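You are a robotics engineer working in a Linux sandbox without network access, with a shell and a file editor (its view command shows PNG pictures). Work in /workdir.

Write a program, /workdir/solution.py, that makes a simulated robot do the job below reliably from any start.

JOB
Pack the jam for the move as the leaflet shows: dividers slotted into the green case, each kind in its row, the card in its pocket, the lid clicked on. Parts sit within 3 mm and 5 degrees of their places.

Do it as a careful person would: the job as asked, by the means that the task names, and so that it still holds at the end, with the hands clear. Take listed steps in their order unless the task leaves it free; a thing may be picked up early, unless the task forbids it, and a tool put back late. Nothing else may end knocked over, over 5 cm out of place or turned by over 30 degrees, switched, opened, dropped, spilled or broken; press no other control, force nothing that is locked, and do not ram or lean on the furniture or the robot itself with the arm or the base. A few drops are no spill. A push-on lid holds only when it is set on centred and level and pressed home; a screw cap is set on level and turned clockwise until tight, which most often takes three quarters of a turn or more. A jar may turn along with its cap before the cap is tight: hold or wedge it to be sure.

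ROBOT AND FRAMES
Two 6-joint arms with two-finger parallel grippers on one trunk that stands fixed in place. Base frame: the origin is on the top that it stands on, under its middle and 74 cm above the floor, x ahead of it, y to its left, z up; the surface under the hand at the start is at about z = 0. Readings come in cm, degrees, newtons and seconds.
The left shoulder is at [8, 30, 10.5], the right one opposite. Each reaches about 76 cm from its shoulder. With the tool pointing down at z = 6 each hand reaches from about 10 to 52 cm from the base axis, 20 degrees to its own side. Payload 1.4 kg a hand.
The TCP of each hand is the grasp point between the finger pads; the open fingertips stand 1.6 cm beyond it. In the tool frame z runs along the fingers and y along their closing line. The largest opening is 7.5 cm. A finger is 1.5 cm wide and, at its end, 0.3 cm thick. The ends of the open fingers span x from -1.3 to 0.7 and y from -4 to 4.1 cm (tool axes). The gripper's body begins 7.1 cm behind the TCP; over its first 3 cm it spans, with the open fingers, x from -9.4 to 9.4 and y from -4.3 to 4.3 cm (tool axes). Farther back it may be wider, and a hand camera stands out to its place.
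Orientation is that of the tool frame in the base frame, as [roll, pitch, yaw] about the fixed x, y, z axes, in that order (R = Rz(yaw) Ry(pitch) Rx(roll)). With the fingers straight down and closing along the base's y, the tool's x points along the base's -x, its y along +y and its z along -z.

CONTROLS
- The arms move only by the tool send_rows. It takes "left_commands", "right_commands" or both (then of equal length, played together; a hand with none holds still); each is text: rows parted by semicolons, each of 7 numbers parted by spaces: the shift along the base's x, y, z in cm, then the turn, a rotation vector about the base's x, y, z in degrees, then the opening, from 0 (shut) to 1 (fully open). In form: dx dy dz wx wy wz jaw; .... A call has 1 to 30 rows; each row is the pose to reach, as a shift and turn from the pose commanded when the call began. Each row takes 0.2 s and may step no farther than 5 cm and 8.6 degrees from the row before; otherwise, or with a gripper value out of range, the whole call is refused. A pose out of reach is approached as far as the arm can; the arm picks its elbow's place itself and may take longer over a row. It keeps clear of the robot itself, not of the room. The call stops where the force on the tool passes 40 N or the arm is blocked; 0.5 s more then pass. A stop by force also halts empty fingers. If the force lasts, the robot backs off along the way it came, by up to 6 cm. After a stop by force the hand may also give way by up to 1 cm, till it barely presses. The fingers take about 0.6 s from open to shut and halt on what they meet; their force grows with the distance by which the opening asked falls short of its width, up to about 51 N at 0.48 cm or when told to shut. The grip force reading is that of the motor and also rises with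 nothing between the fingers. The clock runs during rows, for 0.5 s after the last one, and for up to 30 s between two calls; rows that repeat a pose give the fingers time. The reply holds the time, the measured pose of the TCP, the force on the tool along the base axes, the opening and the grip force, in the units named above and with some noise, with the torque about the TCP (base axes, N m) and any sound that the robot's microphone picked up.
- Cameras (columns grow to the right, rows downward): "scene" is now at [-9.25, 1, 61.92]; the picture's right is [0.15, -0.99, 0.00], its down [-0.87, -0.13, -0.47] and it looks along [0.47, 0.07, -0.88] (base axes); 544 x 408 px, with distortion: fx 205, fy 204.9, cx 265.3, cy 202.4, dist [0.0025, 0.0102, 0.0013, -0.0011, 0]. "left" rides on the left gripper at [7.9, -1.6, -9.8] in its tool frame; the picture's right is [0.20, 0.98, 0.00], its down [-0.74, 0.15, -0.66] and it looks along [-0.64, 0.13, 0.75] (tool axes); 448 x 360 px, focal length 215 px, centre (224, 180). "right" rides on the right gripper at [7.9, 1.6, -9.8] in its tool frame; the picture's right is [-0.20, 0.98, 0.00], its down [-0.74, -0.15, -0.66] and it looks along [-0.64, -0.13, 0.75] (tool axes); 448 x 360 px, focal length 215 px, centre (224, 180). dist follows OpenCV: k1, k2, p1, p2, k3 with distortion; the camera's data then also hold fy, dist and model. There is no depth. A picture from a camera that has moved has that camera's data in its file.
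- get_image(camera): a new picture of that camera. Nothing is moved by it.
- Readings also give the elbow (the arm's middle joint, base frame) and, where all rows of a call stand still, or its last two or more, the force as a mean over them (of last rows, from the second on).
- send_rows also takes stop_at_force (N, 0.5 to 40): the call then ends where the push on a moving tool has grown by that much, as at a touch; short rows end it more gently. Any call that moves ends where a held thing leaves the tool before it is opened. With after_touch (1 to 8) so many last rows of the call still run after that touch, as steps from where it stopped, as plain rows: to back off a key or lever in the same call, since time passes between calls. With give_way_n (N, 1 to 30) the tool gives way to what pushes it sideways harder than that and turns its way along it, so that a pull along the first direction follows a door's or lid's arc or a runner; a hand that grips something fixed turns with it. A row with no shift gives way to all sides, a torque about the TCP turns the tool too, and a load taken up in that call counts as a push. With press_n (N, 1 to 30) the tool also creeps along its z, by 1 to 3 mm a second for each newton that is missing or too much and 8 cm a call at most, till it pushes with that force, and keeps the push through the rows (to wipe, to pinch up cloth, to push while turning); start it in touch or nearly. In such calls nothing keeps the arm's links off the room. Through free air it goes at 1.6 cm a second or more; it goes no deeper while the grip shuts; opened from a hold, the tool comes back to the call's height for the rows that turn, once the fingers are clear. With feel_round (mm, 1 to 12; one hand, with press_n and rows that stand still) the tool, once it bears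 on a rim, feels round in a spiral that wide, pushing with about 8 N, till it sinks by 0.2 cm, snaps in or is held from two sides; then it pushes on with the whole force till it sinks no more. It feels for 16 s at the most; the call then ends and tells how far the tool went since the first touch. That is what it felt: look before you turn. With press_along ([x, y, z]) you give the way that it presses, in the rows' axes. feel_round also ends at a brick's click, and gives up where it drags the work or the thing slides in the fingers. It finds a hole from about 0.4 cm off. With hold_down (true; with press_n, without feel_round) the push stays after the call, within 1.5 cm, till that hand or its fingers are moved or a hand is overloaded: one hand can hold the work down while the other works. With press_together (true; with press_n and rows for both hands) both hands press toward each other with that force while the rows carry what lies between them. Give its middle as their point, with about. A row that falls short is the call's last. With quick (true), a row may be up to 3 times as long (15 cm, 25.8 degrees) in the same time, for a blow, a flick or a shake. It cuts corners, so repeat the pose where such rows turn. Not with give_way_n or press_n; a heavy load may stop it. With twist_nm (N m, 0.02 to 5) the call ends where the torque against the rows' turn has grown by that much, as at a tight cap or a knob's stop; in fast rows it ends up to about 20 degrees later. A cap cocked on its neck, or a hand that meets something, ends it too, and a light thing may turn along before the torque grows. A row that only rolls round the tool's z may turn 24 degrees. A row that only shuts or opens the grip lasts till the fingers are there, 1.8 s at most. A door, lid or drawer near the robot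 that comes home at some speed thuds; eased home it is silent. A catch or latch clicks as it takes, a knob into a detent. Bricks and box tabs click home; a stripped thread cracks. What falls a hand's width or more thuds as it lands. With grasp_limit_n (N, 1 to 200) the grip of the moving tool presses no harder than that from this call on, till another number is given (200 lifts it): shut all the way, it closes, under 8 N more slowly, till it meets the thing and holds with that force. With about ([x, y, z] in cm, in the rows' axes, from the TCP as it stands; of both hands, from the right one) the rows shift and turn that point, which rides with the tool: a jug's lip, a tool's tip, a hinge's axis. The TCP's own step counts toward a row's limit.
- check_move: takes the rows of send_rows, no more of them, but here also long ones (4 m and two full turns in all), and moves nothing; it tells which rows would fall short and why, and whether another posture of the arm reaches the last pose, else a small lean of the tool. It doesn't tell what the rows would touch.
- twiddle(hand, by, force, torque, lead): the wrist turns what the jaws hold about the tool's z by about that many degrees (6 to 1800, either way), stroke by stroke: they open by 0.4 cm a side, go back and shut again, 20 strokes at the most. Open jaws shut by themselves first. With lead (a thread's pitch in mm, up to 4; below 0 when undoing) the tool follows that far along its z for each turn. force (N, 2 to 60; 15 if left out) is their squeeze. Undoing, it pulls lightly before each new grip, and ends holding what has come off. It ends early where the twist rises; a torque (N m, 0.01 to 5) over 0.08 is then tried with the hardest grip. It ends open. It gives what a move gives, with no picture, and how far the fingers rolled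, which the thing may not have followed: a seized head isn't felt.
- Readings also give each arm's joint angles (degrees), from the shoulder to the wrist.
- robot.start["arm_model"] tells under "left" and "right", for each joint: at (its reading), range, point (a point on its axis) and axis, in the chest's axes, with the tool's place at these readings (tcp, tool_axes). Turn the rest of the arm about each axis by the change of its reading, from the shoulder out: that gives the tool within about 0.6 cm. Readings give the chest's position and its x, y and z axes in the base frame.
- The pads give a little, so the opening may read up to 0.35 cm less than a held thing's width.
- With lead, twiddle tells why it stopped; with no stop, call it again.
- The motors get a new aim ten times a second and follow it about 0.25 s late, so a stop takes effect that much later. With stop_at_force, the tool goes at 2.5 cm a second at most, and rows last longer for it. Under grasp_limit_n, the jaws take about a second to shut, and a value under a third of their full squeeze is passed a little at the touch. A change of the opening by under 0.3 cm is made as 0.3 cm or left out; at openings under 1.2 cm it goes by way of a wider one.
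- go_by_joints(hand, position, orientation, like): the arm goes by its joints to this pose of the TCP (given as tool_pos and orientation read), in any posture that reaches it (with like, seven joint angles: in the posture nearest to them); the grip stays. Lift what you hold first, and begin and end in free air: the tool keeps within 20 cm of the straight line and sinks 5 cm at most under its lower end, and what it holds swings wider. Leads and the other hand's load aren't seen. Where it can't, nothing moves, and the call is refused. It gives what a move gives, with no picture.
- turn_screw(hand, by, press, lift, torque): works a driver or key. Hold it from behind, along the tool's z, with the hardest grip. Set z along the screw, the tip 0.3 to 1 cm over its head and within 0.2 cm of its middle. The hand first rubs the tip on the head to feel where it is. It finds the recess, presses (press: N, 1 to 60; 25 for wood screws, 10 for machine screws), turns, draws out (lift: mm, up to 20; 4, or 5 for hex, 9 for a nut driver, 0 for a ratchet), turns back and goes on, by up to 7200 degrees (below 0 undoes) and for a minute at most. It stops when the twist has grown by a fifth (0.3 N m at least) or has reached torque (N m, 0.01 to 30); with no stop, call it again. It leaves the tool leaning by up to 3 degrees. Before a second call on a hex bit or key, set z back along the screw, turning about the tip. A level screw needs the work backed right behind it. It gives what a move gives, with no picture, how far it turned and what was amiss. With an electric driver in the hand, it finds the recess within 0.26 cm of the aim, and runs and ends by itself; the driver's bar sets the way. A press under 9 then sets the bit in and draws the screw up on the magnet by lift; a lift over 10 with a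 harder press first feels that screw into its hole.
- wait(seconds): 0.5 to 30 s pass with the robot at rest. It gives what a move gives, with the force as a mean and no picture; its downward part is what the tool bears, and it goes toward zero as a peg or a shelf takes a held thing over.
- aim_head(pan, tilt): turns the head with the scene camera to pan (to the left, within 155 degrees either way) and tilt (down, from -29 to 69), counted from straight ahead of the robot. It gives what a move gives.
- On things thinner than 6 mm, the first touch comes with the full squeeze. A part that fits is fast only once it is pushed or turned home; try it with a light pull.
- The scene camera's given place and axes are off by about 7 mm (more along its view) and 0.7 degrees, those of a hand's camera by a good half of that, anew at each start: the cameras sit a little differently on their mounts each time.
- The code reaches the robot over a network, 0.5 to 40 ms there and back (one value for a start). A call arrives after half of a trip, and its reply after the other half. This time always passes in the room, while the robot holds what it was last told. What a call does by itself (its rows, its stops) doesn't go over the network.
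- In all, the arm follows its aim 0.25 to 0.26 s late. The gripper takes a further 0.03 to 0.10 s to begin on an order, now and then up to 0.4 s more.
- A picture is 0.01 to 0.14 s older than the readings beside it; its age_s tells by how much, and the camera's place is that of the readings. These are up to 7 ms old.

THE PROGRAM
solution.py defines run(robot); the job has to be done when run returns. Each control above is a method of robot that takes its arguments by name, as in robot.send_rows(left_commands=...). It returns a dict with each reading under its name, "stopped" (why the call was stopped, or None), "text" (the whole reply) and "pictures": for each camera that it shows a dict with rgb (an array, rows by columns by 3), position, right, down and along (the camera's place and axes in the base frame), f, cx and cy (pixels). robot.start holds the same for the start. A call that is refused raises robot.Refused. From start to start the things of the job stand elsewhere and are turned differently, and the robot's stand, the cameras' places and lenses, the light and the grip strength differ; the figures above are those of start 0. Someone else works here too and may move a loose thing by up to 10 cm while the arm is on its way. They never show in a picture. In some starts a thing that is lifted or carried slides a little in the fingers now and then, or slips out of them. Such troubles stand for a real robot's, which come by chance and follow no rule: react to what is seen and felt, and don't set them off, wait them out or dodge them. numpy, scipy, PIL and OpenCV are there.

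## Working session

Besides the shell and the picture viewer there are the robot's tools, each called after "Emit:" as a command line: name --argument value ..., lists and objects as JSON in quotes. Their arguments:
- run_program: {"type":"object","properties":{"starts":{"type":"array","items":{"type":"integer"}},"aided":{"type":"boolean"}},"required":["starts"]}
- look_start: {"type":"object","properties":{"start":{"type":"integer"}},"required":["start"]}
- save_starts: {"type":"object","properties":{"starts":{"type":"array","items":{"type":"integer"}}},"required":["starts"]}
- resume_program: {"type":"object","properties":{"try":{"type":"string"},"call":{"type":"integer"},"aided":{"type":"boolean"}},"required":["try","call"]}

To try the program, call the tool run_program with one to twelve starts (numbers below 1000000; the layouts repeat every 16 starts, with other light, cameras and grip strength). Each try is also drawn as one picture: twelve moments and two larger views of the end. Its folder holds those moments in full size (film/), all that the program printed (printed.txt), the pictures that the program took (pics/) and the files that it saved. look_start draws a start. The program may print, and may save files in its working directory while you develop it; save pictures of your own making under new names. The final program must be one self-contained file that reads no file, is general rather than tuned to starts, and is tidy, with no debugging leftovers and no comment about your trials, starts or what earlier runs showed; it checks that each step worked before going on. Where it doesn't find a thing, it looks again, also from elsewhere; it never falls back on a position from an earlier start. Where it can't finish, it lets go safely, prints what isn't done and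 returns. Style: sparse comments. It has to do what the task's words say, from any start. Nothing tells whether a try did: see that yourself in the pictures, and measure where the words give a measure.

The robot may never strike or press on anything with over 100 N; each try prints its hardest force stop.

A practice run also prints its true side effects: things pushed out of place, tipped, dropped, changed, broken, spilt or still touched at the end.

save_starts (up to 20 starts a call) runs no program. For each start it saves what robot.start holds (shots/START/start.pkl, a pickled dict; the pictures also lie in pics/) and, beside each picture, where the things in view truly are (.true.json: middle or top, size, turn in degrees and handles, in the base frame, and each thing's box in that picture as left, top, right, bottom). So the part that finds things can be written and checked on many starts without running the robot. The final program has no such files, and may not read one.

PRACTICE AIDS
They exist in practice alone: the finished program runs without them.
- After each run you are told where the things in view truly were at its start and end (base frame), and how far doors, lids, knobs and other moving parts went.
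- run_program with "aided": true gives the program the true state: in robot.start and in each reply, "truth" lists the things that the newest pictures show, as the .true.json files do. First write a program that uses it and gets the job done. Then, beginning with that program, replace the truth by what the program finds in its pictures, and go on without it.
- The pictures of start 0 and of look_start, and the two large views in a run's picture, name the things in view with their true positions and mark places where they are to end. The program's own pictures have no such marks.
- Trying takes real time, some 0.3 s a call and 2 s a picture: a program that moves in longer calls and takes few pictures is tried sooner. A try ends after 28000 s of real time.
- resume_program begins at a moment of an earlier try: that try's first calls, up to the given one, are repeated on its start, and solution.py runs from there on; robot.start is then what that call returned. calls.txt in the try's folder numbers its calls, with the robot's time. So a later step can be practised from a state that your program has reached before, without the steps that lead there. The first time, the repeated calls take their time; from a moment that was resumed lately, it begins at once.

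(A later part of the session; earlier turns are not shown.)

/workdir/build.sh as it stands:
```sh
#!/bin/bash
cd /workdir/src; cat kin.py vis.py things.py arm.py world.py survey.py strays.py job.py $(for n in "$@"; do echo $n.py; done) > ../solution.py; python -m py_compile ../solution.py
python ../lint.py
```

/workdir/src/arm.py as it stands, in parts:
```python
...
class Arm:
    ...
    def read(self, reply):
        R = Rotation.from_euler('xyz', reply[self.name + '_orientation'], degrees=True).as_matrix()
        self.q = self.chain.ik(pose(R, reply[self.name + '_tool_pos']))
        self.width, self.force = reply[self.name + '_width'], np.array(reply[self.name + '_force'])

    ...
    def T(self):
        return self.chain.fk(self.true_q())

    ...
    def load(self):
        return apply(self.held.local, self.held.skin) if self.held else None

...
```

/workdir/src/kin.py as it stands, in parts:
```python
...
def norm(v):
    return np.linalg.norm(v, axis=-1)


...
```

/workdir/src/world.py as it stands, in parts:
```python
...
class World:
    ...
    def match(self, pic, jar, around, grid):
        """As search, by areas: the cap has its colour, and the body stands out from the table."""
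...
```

```bash
cd /workdir && cat > t74.py <<'E'
# jar errors with the case frame fixed by the non-jar parts only, pooled over runs of a layout
import pickle,glob,re,numpy as np,collections,os
P={'white':[(0,2.95),(0,-2.95)],'blue':[(2.95,0),(-2.95,0)],'fragile':[(0,-10.27)],'clear':[(0,0)]}
J={k:[(x,y) for x in(-5.9,0,5.9)] for k,y in (('cherry',5.9),('peach',0),('fig',-5.9))}
ends={}
if os.path.exists('v/ends.pkl'): ends=pickle.load(open('v/ends.pkl','rb'))
for d in sorted(glob.glob('runs/0[3-9]*_start*')):
    r=d[5:]
    fs=sorted(glob.glob(d+'/log*.pkl'))
    if r in ends or not fs or int(r[:3])<42: continue
    tr=None
    for f in fs[::-1]:
        try: L=pickle.load(open(f,'rb'))
        except Exception: continue
        if L: tr=L[-1]['truth']; break
    if tr: ends[r]=[(t['name'].split()[0],np.array(t['centre']),t['yaw']) for t in tr if t['name'] not in('slotted block','jam leaflet')]
pickle.dump(ends,open('v/ends.pkl','wb'))
for f in glob.glob('ends/*.txt'):
    for line in open(f):
        s,rest=line.split(':',1); it=[]
        for part in rest.split(';'):
            m=re.match(r'\s*(\w+).*\[(.*)\](?:, turned (\S+))?',part); it.append((m[1],np.array(eval(m[2])),float(m[3]) if m[3] else None))
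        ends['%s_start%s'%(f[5:8],s)]=it
G=collections.defaultdict(list)
for r,it in ends.items():
    c=[i for i in it if i[0]=='jam']
    if len(it)==16 and c and all(np.linalg.norm(i[1][:2]-c[0][1][:2])<12 for i in it): G[(int(r.split('start')[1])%16,tuple(c[0][1][:2]),c[0][2])].append((r,it))
allw=[];E=[]
for (lay,c,yaw),runs in sorted(G.items()):
    best=None
    for dx in np.linspace(-.05,.05,11):
      for dy in np.linspace(-.05,.05,11):
        for da in np.linspace(-.5,.5,11):
            a=np.radians(yaw+da); R=np.array([[np.cos(a),-np.sin(a)],[np.sin(a),np.cos(a)]]); o=np.array(c)+[dx,dy]+R@[0,.6]; cost=0
            for r,it in runs:
                for n,p,t in it:
                    if n in P:
                        l=R.T@(p[:2]-o); cost+=np.min(np.sum((l-np.array(P[n]))**2,1))*(3 if n=='clear' else 1)+(0.01 if n!='fragile' else 0)*((t-yaw-da+45)%90-45)**2
            if best is None or cost<best[0]: best=cost,R,o,(dx,dy,da)
    _,R,o,d=best; out=''
    for r,it in runs:
        es=[]
        for n,p,t in it:
            if n in J:
                l=R.T@(p[:2]-o); e=l-np.array(J[n]); e=e[np.argmin((e**2).sum(1))]; es.append(np.linalg.norm(e)); E.append(e)
        out+=' %s:%.2f'%(r.replace('_start','/'),max(es)); allw.append(max(es))
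    print(lay,np.round(d,2),out)
E=np.array(E); n=np.linalg.norm(E,axis=1)
print(len(allw),'runs; worst per run pct',np.percentile(allw,[50,90,100]).round(2),'jars',len(n),'rms',np.sqrt((n**2).mean()).round(3),'>0.25',(n>.25).sum(),'>0.3',(n>.3).sum())
E
python t74.py
```

```text
0 [-0.02 -0.02  0.1 ]  046/80:0.16 048/112:0.17 039/64:0.14 047/96:0.15
1 [ 0.02 -0.02  0.2 ]  046/81:0.12 039/65:0.14 047/97:0.16
2 [-0.05  0.    0.2 ]  042/66:0.21 046/82:0.15 047/98:0.20
3 [-0.03  0.    0.1 ]  042/67:0.26 046/83:0.19 047/99:0.20
4 [ 0.01 -0.01 -0.2 ]  042/68:0.18 046/84:0.20 047/100:0.16
5 [-0.03  0.02 -0.2 ]  042/69:0.20 046/85:0.20 048/101:0.25 048/117:0.26 048/133:0.18 048/85:0.21 047/101:0.23
6 [-0.01 -0.01  0.4 ]  042/70:0.18 046/86:0.17 048/118:0.20 047/102:0.21
7 [-0.05 -0.01 -0.2 ]  042/71:0.16 046/87:0.18 047/103:0.23
8 [-0.02  0.02  0.5 ]  042/72:0.21 046/88:0.19 039/56:0.23
9 [-0.02 -0.01  0.2 ]  042/73:0.16 046/89:0.22 039/57:0.22
10 [-0.03  0.01 -0.5 ]  042/74:0.20 046/90:0.19 039/58:0.16
11 [ 0.03 -0.04  0.5 ]  046/91:0.19 039/59:0.16
11 [ 0.02 -0.02 -0.5 ]  042/75:0.13
12 [-0.03  0.    0.2 ]  047/92:0.15
12 [ 0.01 -0.03  0.  ]  039/60:0.17
13 [ 0.   -0.02  0.  ]  042/77:0.22 039/61:0.15 047/93:0.15
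14 [-0.01 -0.01  0.1 ]  044/78:0.23 039/62:0.14 047/94:0.13
15 [ 0.03 -0.04 -0.4 ]  039/63:0.18 047/95:0.17
52 runs; worst per run pct [0.18 0.23 0.26] jars 468 rms 0.121 >0.25 3 >0.3 0
```

```bash
cd /workdir && cat > t75.py <<'E'
exec(open('t74.py').read().replace("print(lay,np.round(d,2),out)","[FR.__setitem__(r,(R,o,it)) for r,it in runs]").replace("allw=[];","FR={};allw=[];"))
rows=[]
for r,(R,o,it) in FR.items():
    f='runs/%s/debug.txt'%r
    if not os.path.exists(f): continue
    L=open(f).read().split('\n'); rev=collections.defaultdict(list); done={}
    for l in L:
        m=re.match(r' (REVIEW \d+|DONE|MISFIT) (\w+) jar \[(.*?)\] (\S+) +\| true \[(.*?)\]',l)
        if not m: continue
        t=np.array(m[5].split(),float); key=(round(t[0]/5.9),round(t[1]/5.9)); off=np.array(m[3].split(),float)[:2]
        if m[1]=='DONE': done[key]=off; rev[key]=[]
        elif m[1]!='MISFIT' and float(m[4])>.6: rev[key].append(off)
    for n,p,t in it:
        if n in J:
            l=R.T@(p[:2]-o); key=tuple(np.round(l/5.9).astype(int)); e=l-np.array(key)*5.9
            if key in done and rev[key]: rows.append((r,key,e,done[key],np.median(rev[key],0),len(rev[key])))
e=np.array([x[2] for x in rows]); d=np.array([x[3] for x in rows]); v=np.array([x[4] for x in rows]); K=np.array([x[1] for x in rows])
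rms=lambda a:np.sqrt((a**2).sum(1).mean()).round(3)
print(len(rows),'true',rms(e),'done',rms(d),'review',rms(v),'| done-true',rms(d-e),'review-true',rms(v-e),'review-done',rms(v-d))
for ky in (1,0,-1): print(' '.join('%s'%np.round((v-e)[(K==(kx,ky)).all(1)].mean(0),2) for kx in(-1,0,1)),'   true mean',' '.join('%s'%np.round(e[(K==(kx,ky)).all(1)].mean(0),2) for kx in(-1,0,1)))
nv=np.linalg.norm(v,axis=1); ne=np.linalg.norm(e,axis=1)
for th in (.2,.18,.16,.15,.14,.12): print(th,'reopened %.1f%%'%(100*(nv>th).mean()),'worst of rest %.2f'%ne[nv<=th].max(),'>0.2:',(ne[nv<=th]>.2).sum())
for i in np.argsort(-ne)[:10]: print(rows[i][0],K[i],e[i].round(2),d[i],v[i].round(2),rows[i][5])
E
python t75.py
```

```text
52 runs; worst per run pct [0.18 0.23 0.26] jars 468 rms 0.121 >0.25 3 >0.3 0
270 true 0.124 done 0.098 review 0.099 | done-true 0.065 review-true 0.066 review-done 0.035
[-0.02  0.01] [-0.01  0.01] [0.01 0.02]    true mean [-0.01  0.  ] [ 0. -0.] [-0.04 -0.04]
[-0.  0.] [0.01 0.  ] [0.01 0.01]    true mean [0.01 0.  ] [-0.01  0.01] [-0.01 -0.01]
[ 0.01 -0.01] [0.01 0.01] [0.01 0.01]    true mean [-0.01 -0.01] [ 0.   -0.03] [ 0.01 -0.04]
0.2 reopened 0.0% worst of rest 0.26 >0.2: 12
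0.18 reopened 2.2% worst of rest 0.26 >0.2: 10
0.16 reopened 4.1% worst of rest 0.26 >0.2: 9
0.15 reopened 9.3% worst of rest 0.26 >0.2: 7
0.14 reopened 13.3% worst of rest 0.26 >0.2: 5
0.12 reopened 25.6% worst of rest 0.25 >0.2: 1
042_start67 [-1  0] [0.19 0.18] [0.11 0.1 ] [0.14 0.13] 6
048_start117 [ 1 -1] [-0.18 -0.18] [-0.11 -0.09] [-0.08 -0.11] 3
048_start101 [ 1 -1] [-0.25 -0.05] [-0.12 -0.01] [-0.18 -0.01] 4
048_start117 [1 0] [-0.09 -0.23] [-0.04 -0.11] [-0.02 -0.1 ] 5
044_start78 [ 1 -1] [-0.12 -0.2 ] [-0.07 -0.07] [-0.03 -0.14] 5
042_start77 [-1 -1] [ 0.   -0.22] [-0.05 -0.16] [-0.04 -0.12] 6
046_start89 [ 1 -1] [ 0.17 -0.14] [ 0.09 -0.09] [ 0.13 -0.06] 5
042_start66 [0 0] [-0.2   0.06] [-0.14  0.07] [-0.12  0.05] 7
048_start85 [0 1] [ 0.21 -0.02] [0.12 0.01] [0.15 0.02] 12
042_start72 [ 1 -1] [ 0.17 -0.13] [ 0.1  -0.07] [ 0.1  -0.15] 6
```

```bash
cd /workdir && cat >> t75.py <<'E'
for name,m in (('done',d),('review',v)):
    k=(m*e).sum()/(m*m).sum(); print(name,'true = %.2f x measured, residual'%k,rms(e-k*m))
E
python t75.py | tail -2; sed -n 1,140p src/world.py
```

```text
done true = 1.08 x measured, residual 0.065
review true = 1.06 x measured, residual 0.066


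# ---------------------------------------------------------------- finding things

class World:
    # What a thing is sought by: a colour, its height, the size of its patch, the turn it repeats at, a pass mark.
    MARKS = {'case': (green, 3, 9, 90, 0.3), 'rack': (blue, 4, 6, 360, 0.25), 'lid': (green, 4.5, 3, 180, 0.4),
             **{name: (key, 4, 3, 360, 0.45) for name, key in KINDS.items()}}
    DEPTH, WIDTH = (-6, 70), 125

    def __init__(self, robot):
        self.robot, self.belief, self.heard = robot, Belief(), ''
        self.arms = [Arm(self, name) for name in ('left', 'right')]
        self.case, self.rack, self.lid = (Thing(self.belief, name) for name in ('case', 'rack', 'lid'))
        self.plates = [Thing(self.belief, name) for name in ['white divider'] * 2 + ['blue divider'] * 2 + ['card']]
        for i, plate in enumerate(self.plates):
            plate.ride(self.rack, shift(0, 6 - 3 * i, RACK_FLOOR))
        self.jars = [Thing(self.belief, name) for name in KINDS for _ in range(3)]
        self.things = [self.case, self.rack, self.lid] + self.plates + self.jars
        self.leaflet, self.sides = (46.0, 0.0, 70.0), (-90.0, 90.0)
        self.head, self.pocket = np.eye(4), np.zeros(4)

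    def note(self, reply):
        self.heard += str(reply.get('heard') or '')
        for arm in self.arms:
            arm.read(reply)

    def picture(self, camera):
        return Picture(self.robot.get_image(camera=camera)['pictures'][camera])

    @property
    def veiled(self):
        """Whether the case is seen through the lid."""
        return self.lid.carrier in (self.case, *self.arms)

    def present(self):
        return [t for t in self.things if t.known and (t.carrier not in self.things or t.carrier.known)]

    def room(self, points, ignore=(), arm=None):
        """Distance of points from the table, the fixtures, the things and the other arm."""
        x, y, half = self.leaflet
        blocks = [(np.eye(4), (0, 0, 10, 5.5)), (shift(-1), (0, 0, 70, 4)),
                  (shift(x, y) @ pose(spin(1, 25)) @ shift(15), (15, half, 36, 0))]
        for base in (pose(p=a.chain.base) for a in self.arms):
            blocks += [(base, (3.6, 10, 6.5, 0)), (shift(z=5.5) @ base, (0, 0, 4.5, 5))]
        blocks += [(t.T, block) for t in self.present() if t not in ignore for block in t.bulk]
        if self.case.known:
            walls = self.case.T @ flat(0, 0, np.arange(0, 360, 90)) @ shift(y=9.1)
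            blocks += [(T, (9.5, 0.45, RIM, 0)) for T in walls] + [(self.case.T, (9, 9, FLOOR, 0))]
        room = points[..., 2]
        for T, block in blocks:
            room = np.minimum(room, distance(points, T, block))
        for other in self.arms:
            if arm and other is not arm:
                hand, radii, links, thickness = other.spheres(other.q, other.width)
                centres = np.vstack([hand[radii > 1.5], links])
                sizes = np.r_[radii[radii > 1.5], [thickness] * len(links)]
                room = np.minimum(room, (norm(points[..., None, :] - centres) - sizes - 1).min(-1))
        return room

    def outlines(self, pic, thing, T, close=False):
        """Edges of a thing at pose T in the camera, less those that other things cover or blur."""
        own = [t for t in self.things if t is thing or t.carrier is thing]
        others = [t for t in self.present() if t not in own and norm(t.xy - thing.xy) < 30]
        near = [(t, shape, T @ inv(thing.T) @ t.T if t in own else inv(pic.T) @ t.T)
                for t in own + others for shape in t.shapes]
        groups, shown = [], own[1:] if thing is self.rack else [thing]
        if self.veiled or not pic.arm:
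            shown += [t for t in own[1:] if t in self.jars]
        elif thing is self.case:
            shown += [t for t in own[1:] if t in self.plates[:4]]
        for _, shape, Ts in [n for n in near if n[0] in shown]:
            for key, points, n in shape.outline(pic, Ts, close):
                P = apply(Ts, points)
                uv, free = pic.project(P), np.ones(len(P), bool)
                rays = pic.rays(np.vstack([uv - 2.5 * n, uv + 2.5 * n]))
                for _, other, To in near:
                    if other is not shape or To is not Ts:
                        depth = other.depth(To, rays).reshape(2, -1).min(0)
                        free &= other.clear | (depth > (1e9 if other.key is key else P[:, 2] - 0.05))
                groups.append((key, apply(inv(T), P[free]), n[free]))
        return groups

    def measure(self, pic, thing, reaches=(8, 4, 2, 2), start=None):
        """Fits a thing on the table in a hand's picture; returns the fit and a way to accept it."""
        arm, belief = pic.arm, self.belief
        x = belief.x[arm.slot]
        camera = arm.T @ arm.mount
        G = np.zeros((9, len(belief.x)))
        G[:6, arm.slot] = gap(camera, arm.chain.fk(arm.true_q(x + np.eye(len(x)) * 1e-3)) @ arm.mount).T * 1e3
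        G[6:, thing.slot] = np.eye(3)
        prior = G @ belief.P @ G.T + np.diag([0.03] * 3 + [0.2, 0.2, 0.08] + [0.01] * 3) ** 2
        at = belief.x[thing.slot]

        def place(y):
            return inv(moved(camera, y[:6])) @ flat(*(at + y[6:]))

        def accept():
            belief.update(G, prior, fit)
            pic.T = thing.T @ inv(place(fit.x))

        first = None if start is None else np.r_[np.zeros(6), start[:2, 3] - at[:2], wrap(heading(start) - at[2])]
        fit = Fit(pic, lambda y, close: self.outlines(pic, thing, place(y), close), place, prior, reaches, first)
        return fit, accept

    def refit(self, pic, thing, pivot, sigma, reaches=(8, 4, 2, 2), guess=np.zeros(6)):
        """Fits a thing on its carrier, free to shift and to turn about `pivot` in its own axes."""
        start = inv(pic.T) @ thing.T

        def change(y):
            return pose(p=pivot) @ twist(guess + y) @ pose(p=-pivot)

        fit = Fit(pic, lambda y, close: self.outlines(pic, thing, start @ change(y), close),
                  lambda y: start @ change(y), np.diag(np.square(sigma)), reaches)
        return fit, inv(thing.carrier.T if thing.carrier else np.eye(4)) @ thing.T @ change(fit.x)

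    def search(self, pic, thing, around, span, step, turns, least=12):
        """The spot near `around` where the thing's colour best stops at its outline, and a score."""
        offsets = np.arange(-span, span + 1e-6, step)
        grid = np.stack(np.meshgrid(offsets, offsets, [0]), -1).reshape(-1, 1, 3)
        if thing in self.jars:
            return self.match(pic, thing, around, grid)
        margin = int(np.ceil(0.6 * step * pic.f[0] / norm(around[:3, 3] + 4 * UP - pic.T[:3, 3])))
        disc = cv2.getStructuringElement(cv2.MORPH_ELLIPSE, (2 * margin + 1,) * 2)
        best, images = (-1.0, around), {}
        for turn in turns:
            T = around @ flat(0, 0, turn)
            total, count = np.zeros(len(grid)), np.zeros(len(grid))
            for key, points, n in self.outlines(pic, thing, inv(pic.T) @ T):
                if key in (bright, hue, jam) or not len(points):
                    continue
                if key not in images:
                    image = cv2.GaussianBlur(key(pic.rgb).astype(np.float32), (0, 0), 0.3 * margin)
                    images[key] = cv2.dilate(image, disc), image
                P = apply(T, points)
                edge = pic.pixels(P + grid)
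                outside = pic.pixels(pic.on_plane(pic.pixels(P) + (margin + 1.5) * n, P[:, 2]) + grid)
                seen = pic.shows(edge) & pic.shows(outside)
                total += ((pic.sample(edge, images[key][0]) - pic.sample(outside, images[key][1])) * seen).sum(1)
                count += seen.sum(1)
```

```bash
cd /workdir && grep -n "class Fit" -A95 src/vis.py
```

```text
152:class Fit:
153-    """Fits parameters x, zero on average with covariance `prior`, so that outlines meet edges.
154-
155-    outlines(x, close) lists (key, points, normals); place(x) is the pose of the points in the camera.
156-    """
157-
158-    def __init__(self, pic, outlines, place, prior, reaches, x=None):
159-        L = np.linalg.cholesky(prior)
160-        self.x = np.zeros(len(L)) if x is None else x
161-        self.cov, self.share, self.count, self.sought = prior, 0.0, 0, 0
162-        for reach in reaches:
163-            groups = [g for g in outlines(self.x, reach <= 3) if len(g[1])]
164-            if not groups:
165-                self.share, self.count = 0.0, 0
166-                return
167-            points, normals = (np.vstack([g[i] for g in groups]) for i in (1, 2))
168-
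169-            def across(x):
170-                return (pic.project(apply(place(x), points)) * normals).sum(1)
171-
172-            found = np.hstack([pic.edges(pic.project(apply(place(self.x), p)), n, key, reach)
173-                               for key, p, n in groups])
174-            want, trust = across(self.x) + found[0], ramp(found[1], 0.08, 0.3)
175-            for scale in (1, 0.5, 0.25, 0.2):
176-                now = across(self.x)
177-                J = np.stack([across(self.x + d) - now for d in L.T * 1e-3], 1) * 1e3
178-                miss = want - now
179-                w = trust / (1 + (miss / max(scale * reach, 0.6)) ** 2) ** 2 / max(0.9, 0.3 * reach) ** 2
180-                H = J.T @ (w[:, None] * J) + np.eye(len(L))
181-                self.x = self.x + L @ np.linalg.solve(H, J.T @ (w * miss) - np.linalg.solve(L, self.x))
182-            good = (trust > 0.3) & (np.abs(want - across(self.x)) < 1.1)
183-            self.cov = L @ np.linalg.inv(H) @ L.T
184-            self.share, self.count, self.sought = good.mean(), good.sum(), len(good)
185-
186-
187-# ---------------------------------------------------------------- shapes
188-
189-def picture_normals(pic, T, points, ways):
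190-    """Pixels of edge points, the edges' normals there, and whether the edges are usable."""
191-    P = apply(T, points)
192-    uv = pic.project(P)
193-    along = pic.project(P + 0.05 * ways @ T[:3, :3].T) - uv
194-    length = norm(along) + 1e-9
195-    usable = (P[:, 2] > 2) & pic.shows(uv) & (length * P[:, 2] > 0.005 * pic.f[0])
196-    return uv, along[:, ::-1] * [1, -1] / length[:, None], usable
197-
198-
199-def middles(length, spacing):
200-    """The middles of equal pieces of a length, as fractions of it."""
201-    count = max(round(length / spacing), 1)
202-    return (np.arange(count) + 0.5) / count
203-
204-
205-class Boxes:
206-    """A shape of one colour, made of boxes (x0, x1, y0, y1, z0, z1)."""
207-
208-    def __init__(self, boxes, key, spacing=0.5, usable=None, crease=None, close=None, clear=False, rounding=0.0):
209-        boxes = np.array(boxes, float) + np.tile([rounding, -rounding], 3)
210-        self.lo, self.hi, self.key, self.crease = boxes[:, 0::2], boxes[:, 1::2], key, crease
211-        self.close, self.clear, self.rounding = close or key, clear, rounding
212-        points, ways = [], []
213-        for lo, hi in zip(self.lo, self.hi):
214-            for way in np.eye(3):
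215-                n = int((hi - lo) @ way / spacing) or int(close is not None)
216-                for u, v in ((0, 0), (0, 1), (1, 0), (1, 1)):
217-                    corner = u * np.roll(way, 1) + v * np.roll(way, 2)
218-                    points.append(lo + (hi - lo) * (corner + np.outer(np.arange(n) + 0.5, way) / max(n, 1)))
219-                    ways.append(np.tile(way, (n, 1)))
220-        points, ways = np.vstack(points), np.vstack(ways)
221-        keep = usable(points) if usable else slice(None)
222-        self.points, self.ways = points[keep], ways[keep]
223-
224-    def hits(self, T, rays):
225-        """Depth and face axis that camera rays meet; T is the shape's pose in the camera."""
226-        origin, d = inv(T)[:3, 3], rays @ T[:3, :3]
227-        d = np.where(np.abs(d) < 1e-9, 1e-9, d)[:, None]
228-        a, b = (self.lo - origin) / d, (self.hi - origin) / d
229-        near = np.minimum(a, b)
230-        t = near.max(2)
231-        t = np.where((t < np.maximum(a, b).min(2)) & (t > 0), t, np.inf)
232-        i, k = np.arange(len(rays)), t.argmin(1)
233-        return t[i, k], near[i, k].argmax(1)
234-
235-    def depth(self, T, rays):
236-        return self.hits(T, rays)[0]
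237-
238-    def surface(self, spacing):
239-        """For each part, points on it and their outward normals, as long as the area that they stand for."""
240-        points, normals, lo, size = [], [], self.lo[0] - self.rounding, self.hi[0] - self.lo[0] + 2 * self.rounding
241-        for axis, side in itertools.product(range(3), (0, 1)):
242-            cuts = [[side] if i == axis else middles(size[i], spacing) for i in range(3)]
243-            face = lo + size * np.array(list(itertools.product(*cuts)))
244-            points.append(face)
245-            area = size.prod() / size[axis] / len(face)
246-            normals.append(np.tile(np.eye(3)[axis] * (2 * side - 1) * area, (len(face), 1)))
247-        return [(np.vstack(points), np.vstack(normals))]
```

```bash
cd /workdir && ./build.sh; cp solution.py old/solution_049_final.py; rm -rf old/src_049; cp -r src old/src_049; diff solution.py old/solution_047_final.py; grep -nE "truth|pickle|open\(|print\(" solution.py
```

```text
ATTR? w sum 288
724,729d723
<     def cramp(self, q):
<         """A cost for postures that fold the camera toward the upper arm, where the robot may stop short."""
<         T, joints = self.forward(q)
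<         upper = np.linspace(joints[..., 0, :], joints[..., 1, :], 9)
<         return np.maximum(9.5 - norm(upper - (T @ self.mount)[..., :3, 3]).min(0), 0)
< 
1623,1624c1617
<             cost[ok] += np.where(room > 0, 0.3 / (np.abs(room) + 0.1), np.inf)
<             cost[ok] += (lean / 15) ** 2 + arm.cramp(q[ok]).max(-1)
---
>             cost[ok] += (lean / 15) ** 2 + np.where(room > 0, 0.3 / (np.abs(room) + 0.1), np.inf)
1134:    def in_the_open(self, pic, points):
1143:        amount = np.nan_to_num(self.plan_view(pictures, key, grid)) * self.in_the_open(pictures[-1], grid)
1248:        allowed = self.in_the_open(pictures[-1], grid)
1347:        clutter = (~world.in_the_open(pic, foot - [1.5, 0, 0]) | ~world.on_table(foot, 1.5)
2329:        print('Stopped: %s. Not in place: %s.' % (trouble, ', '.join(missing)))
```

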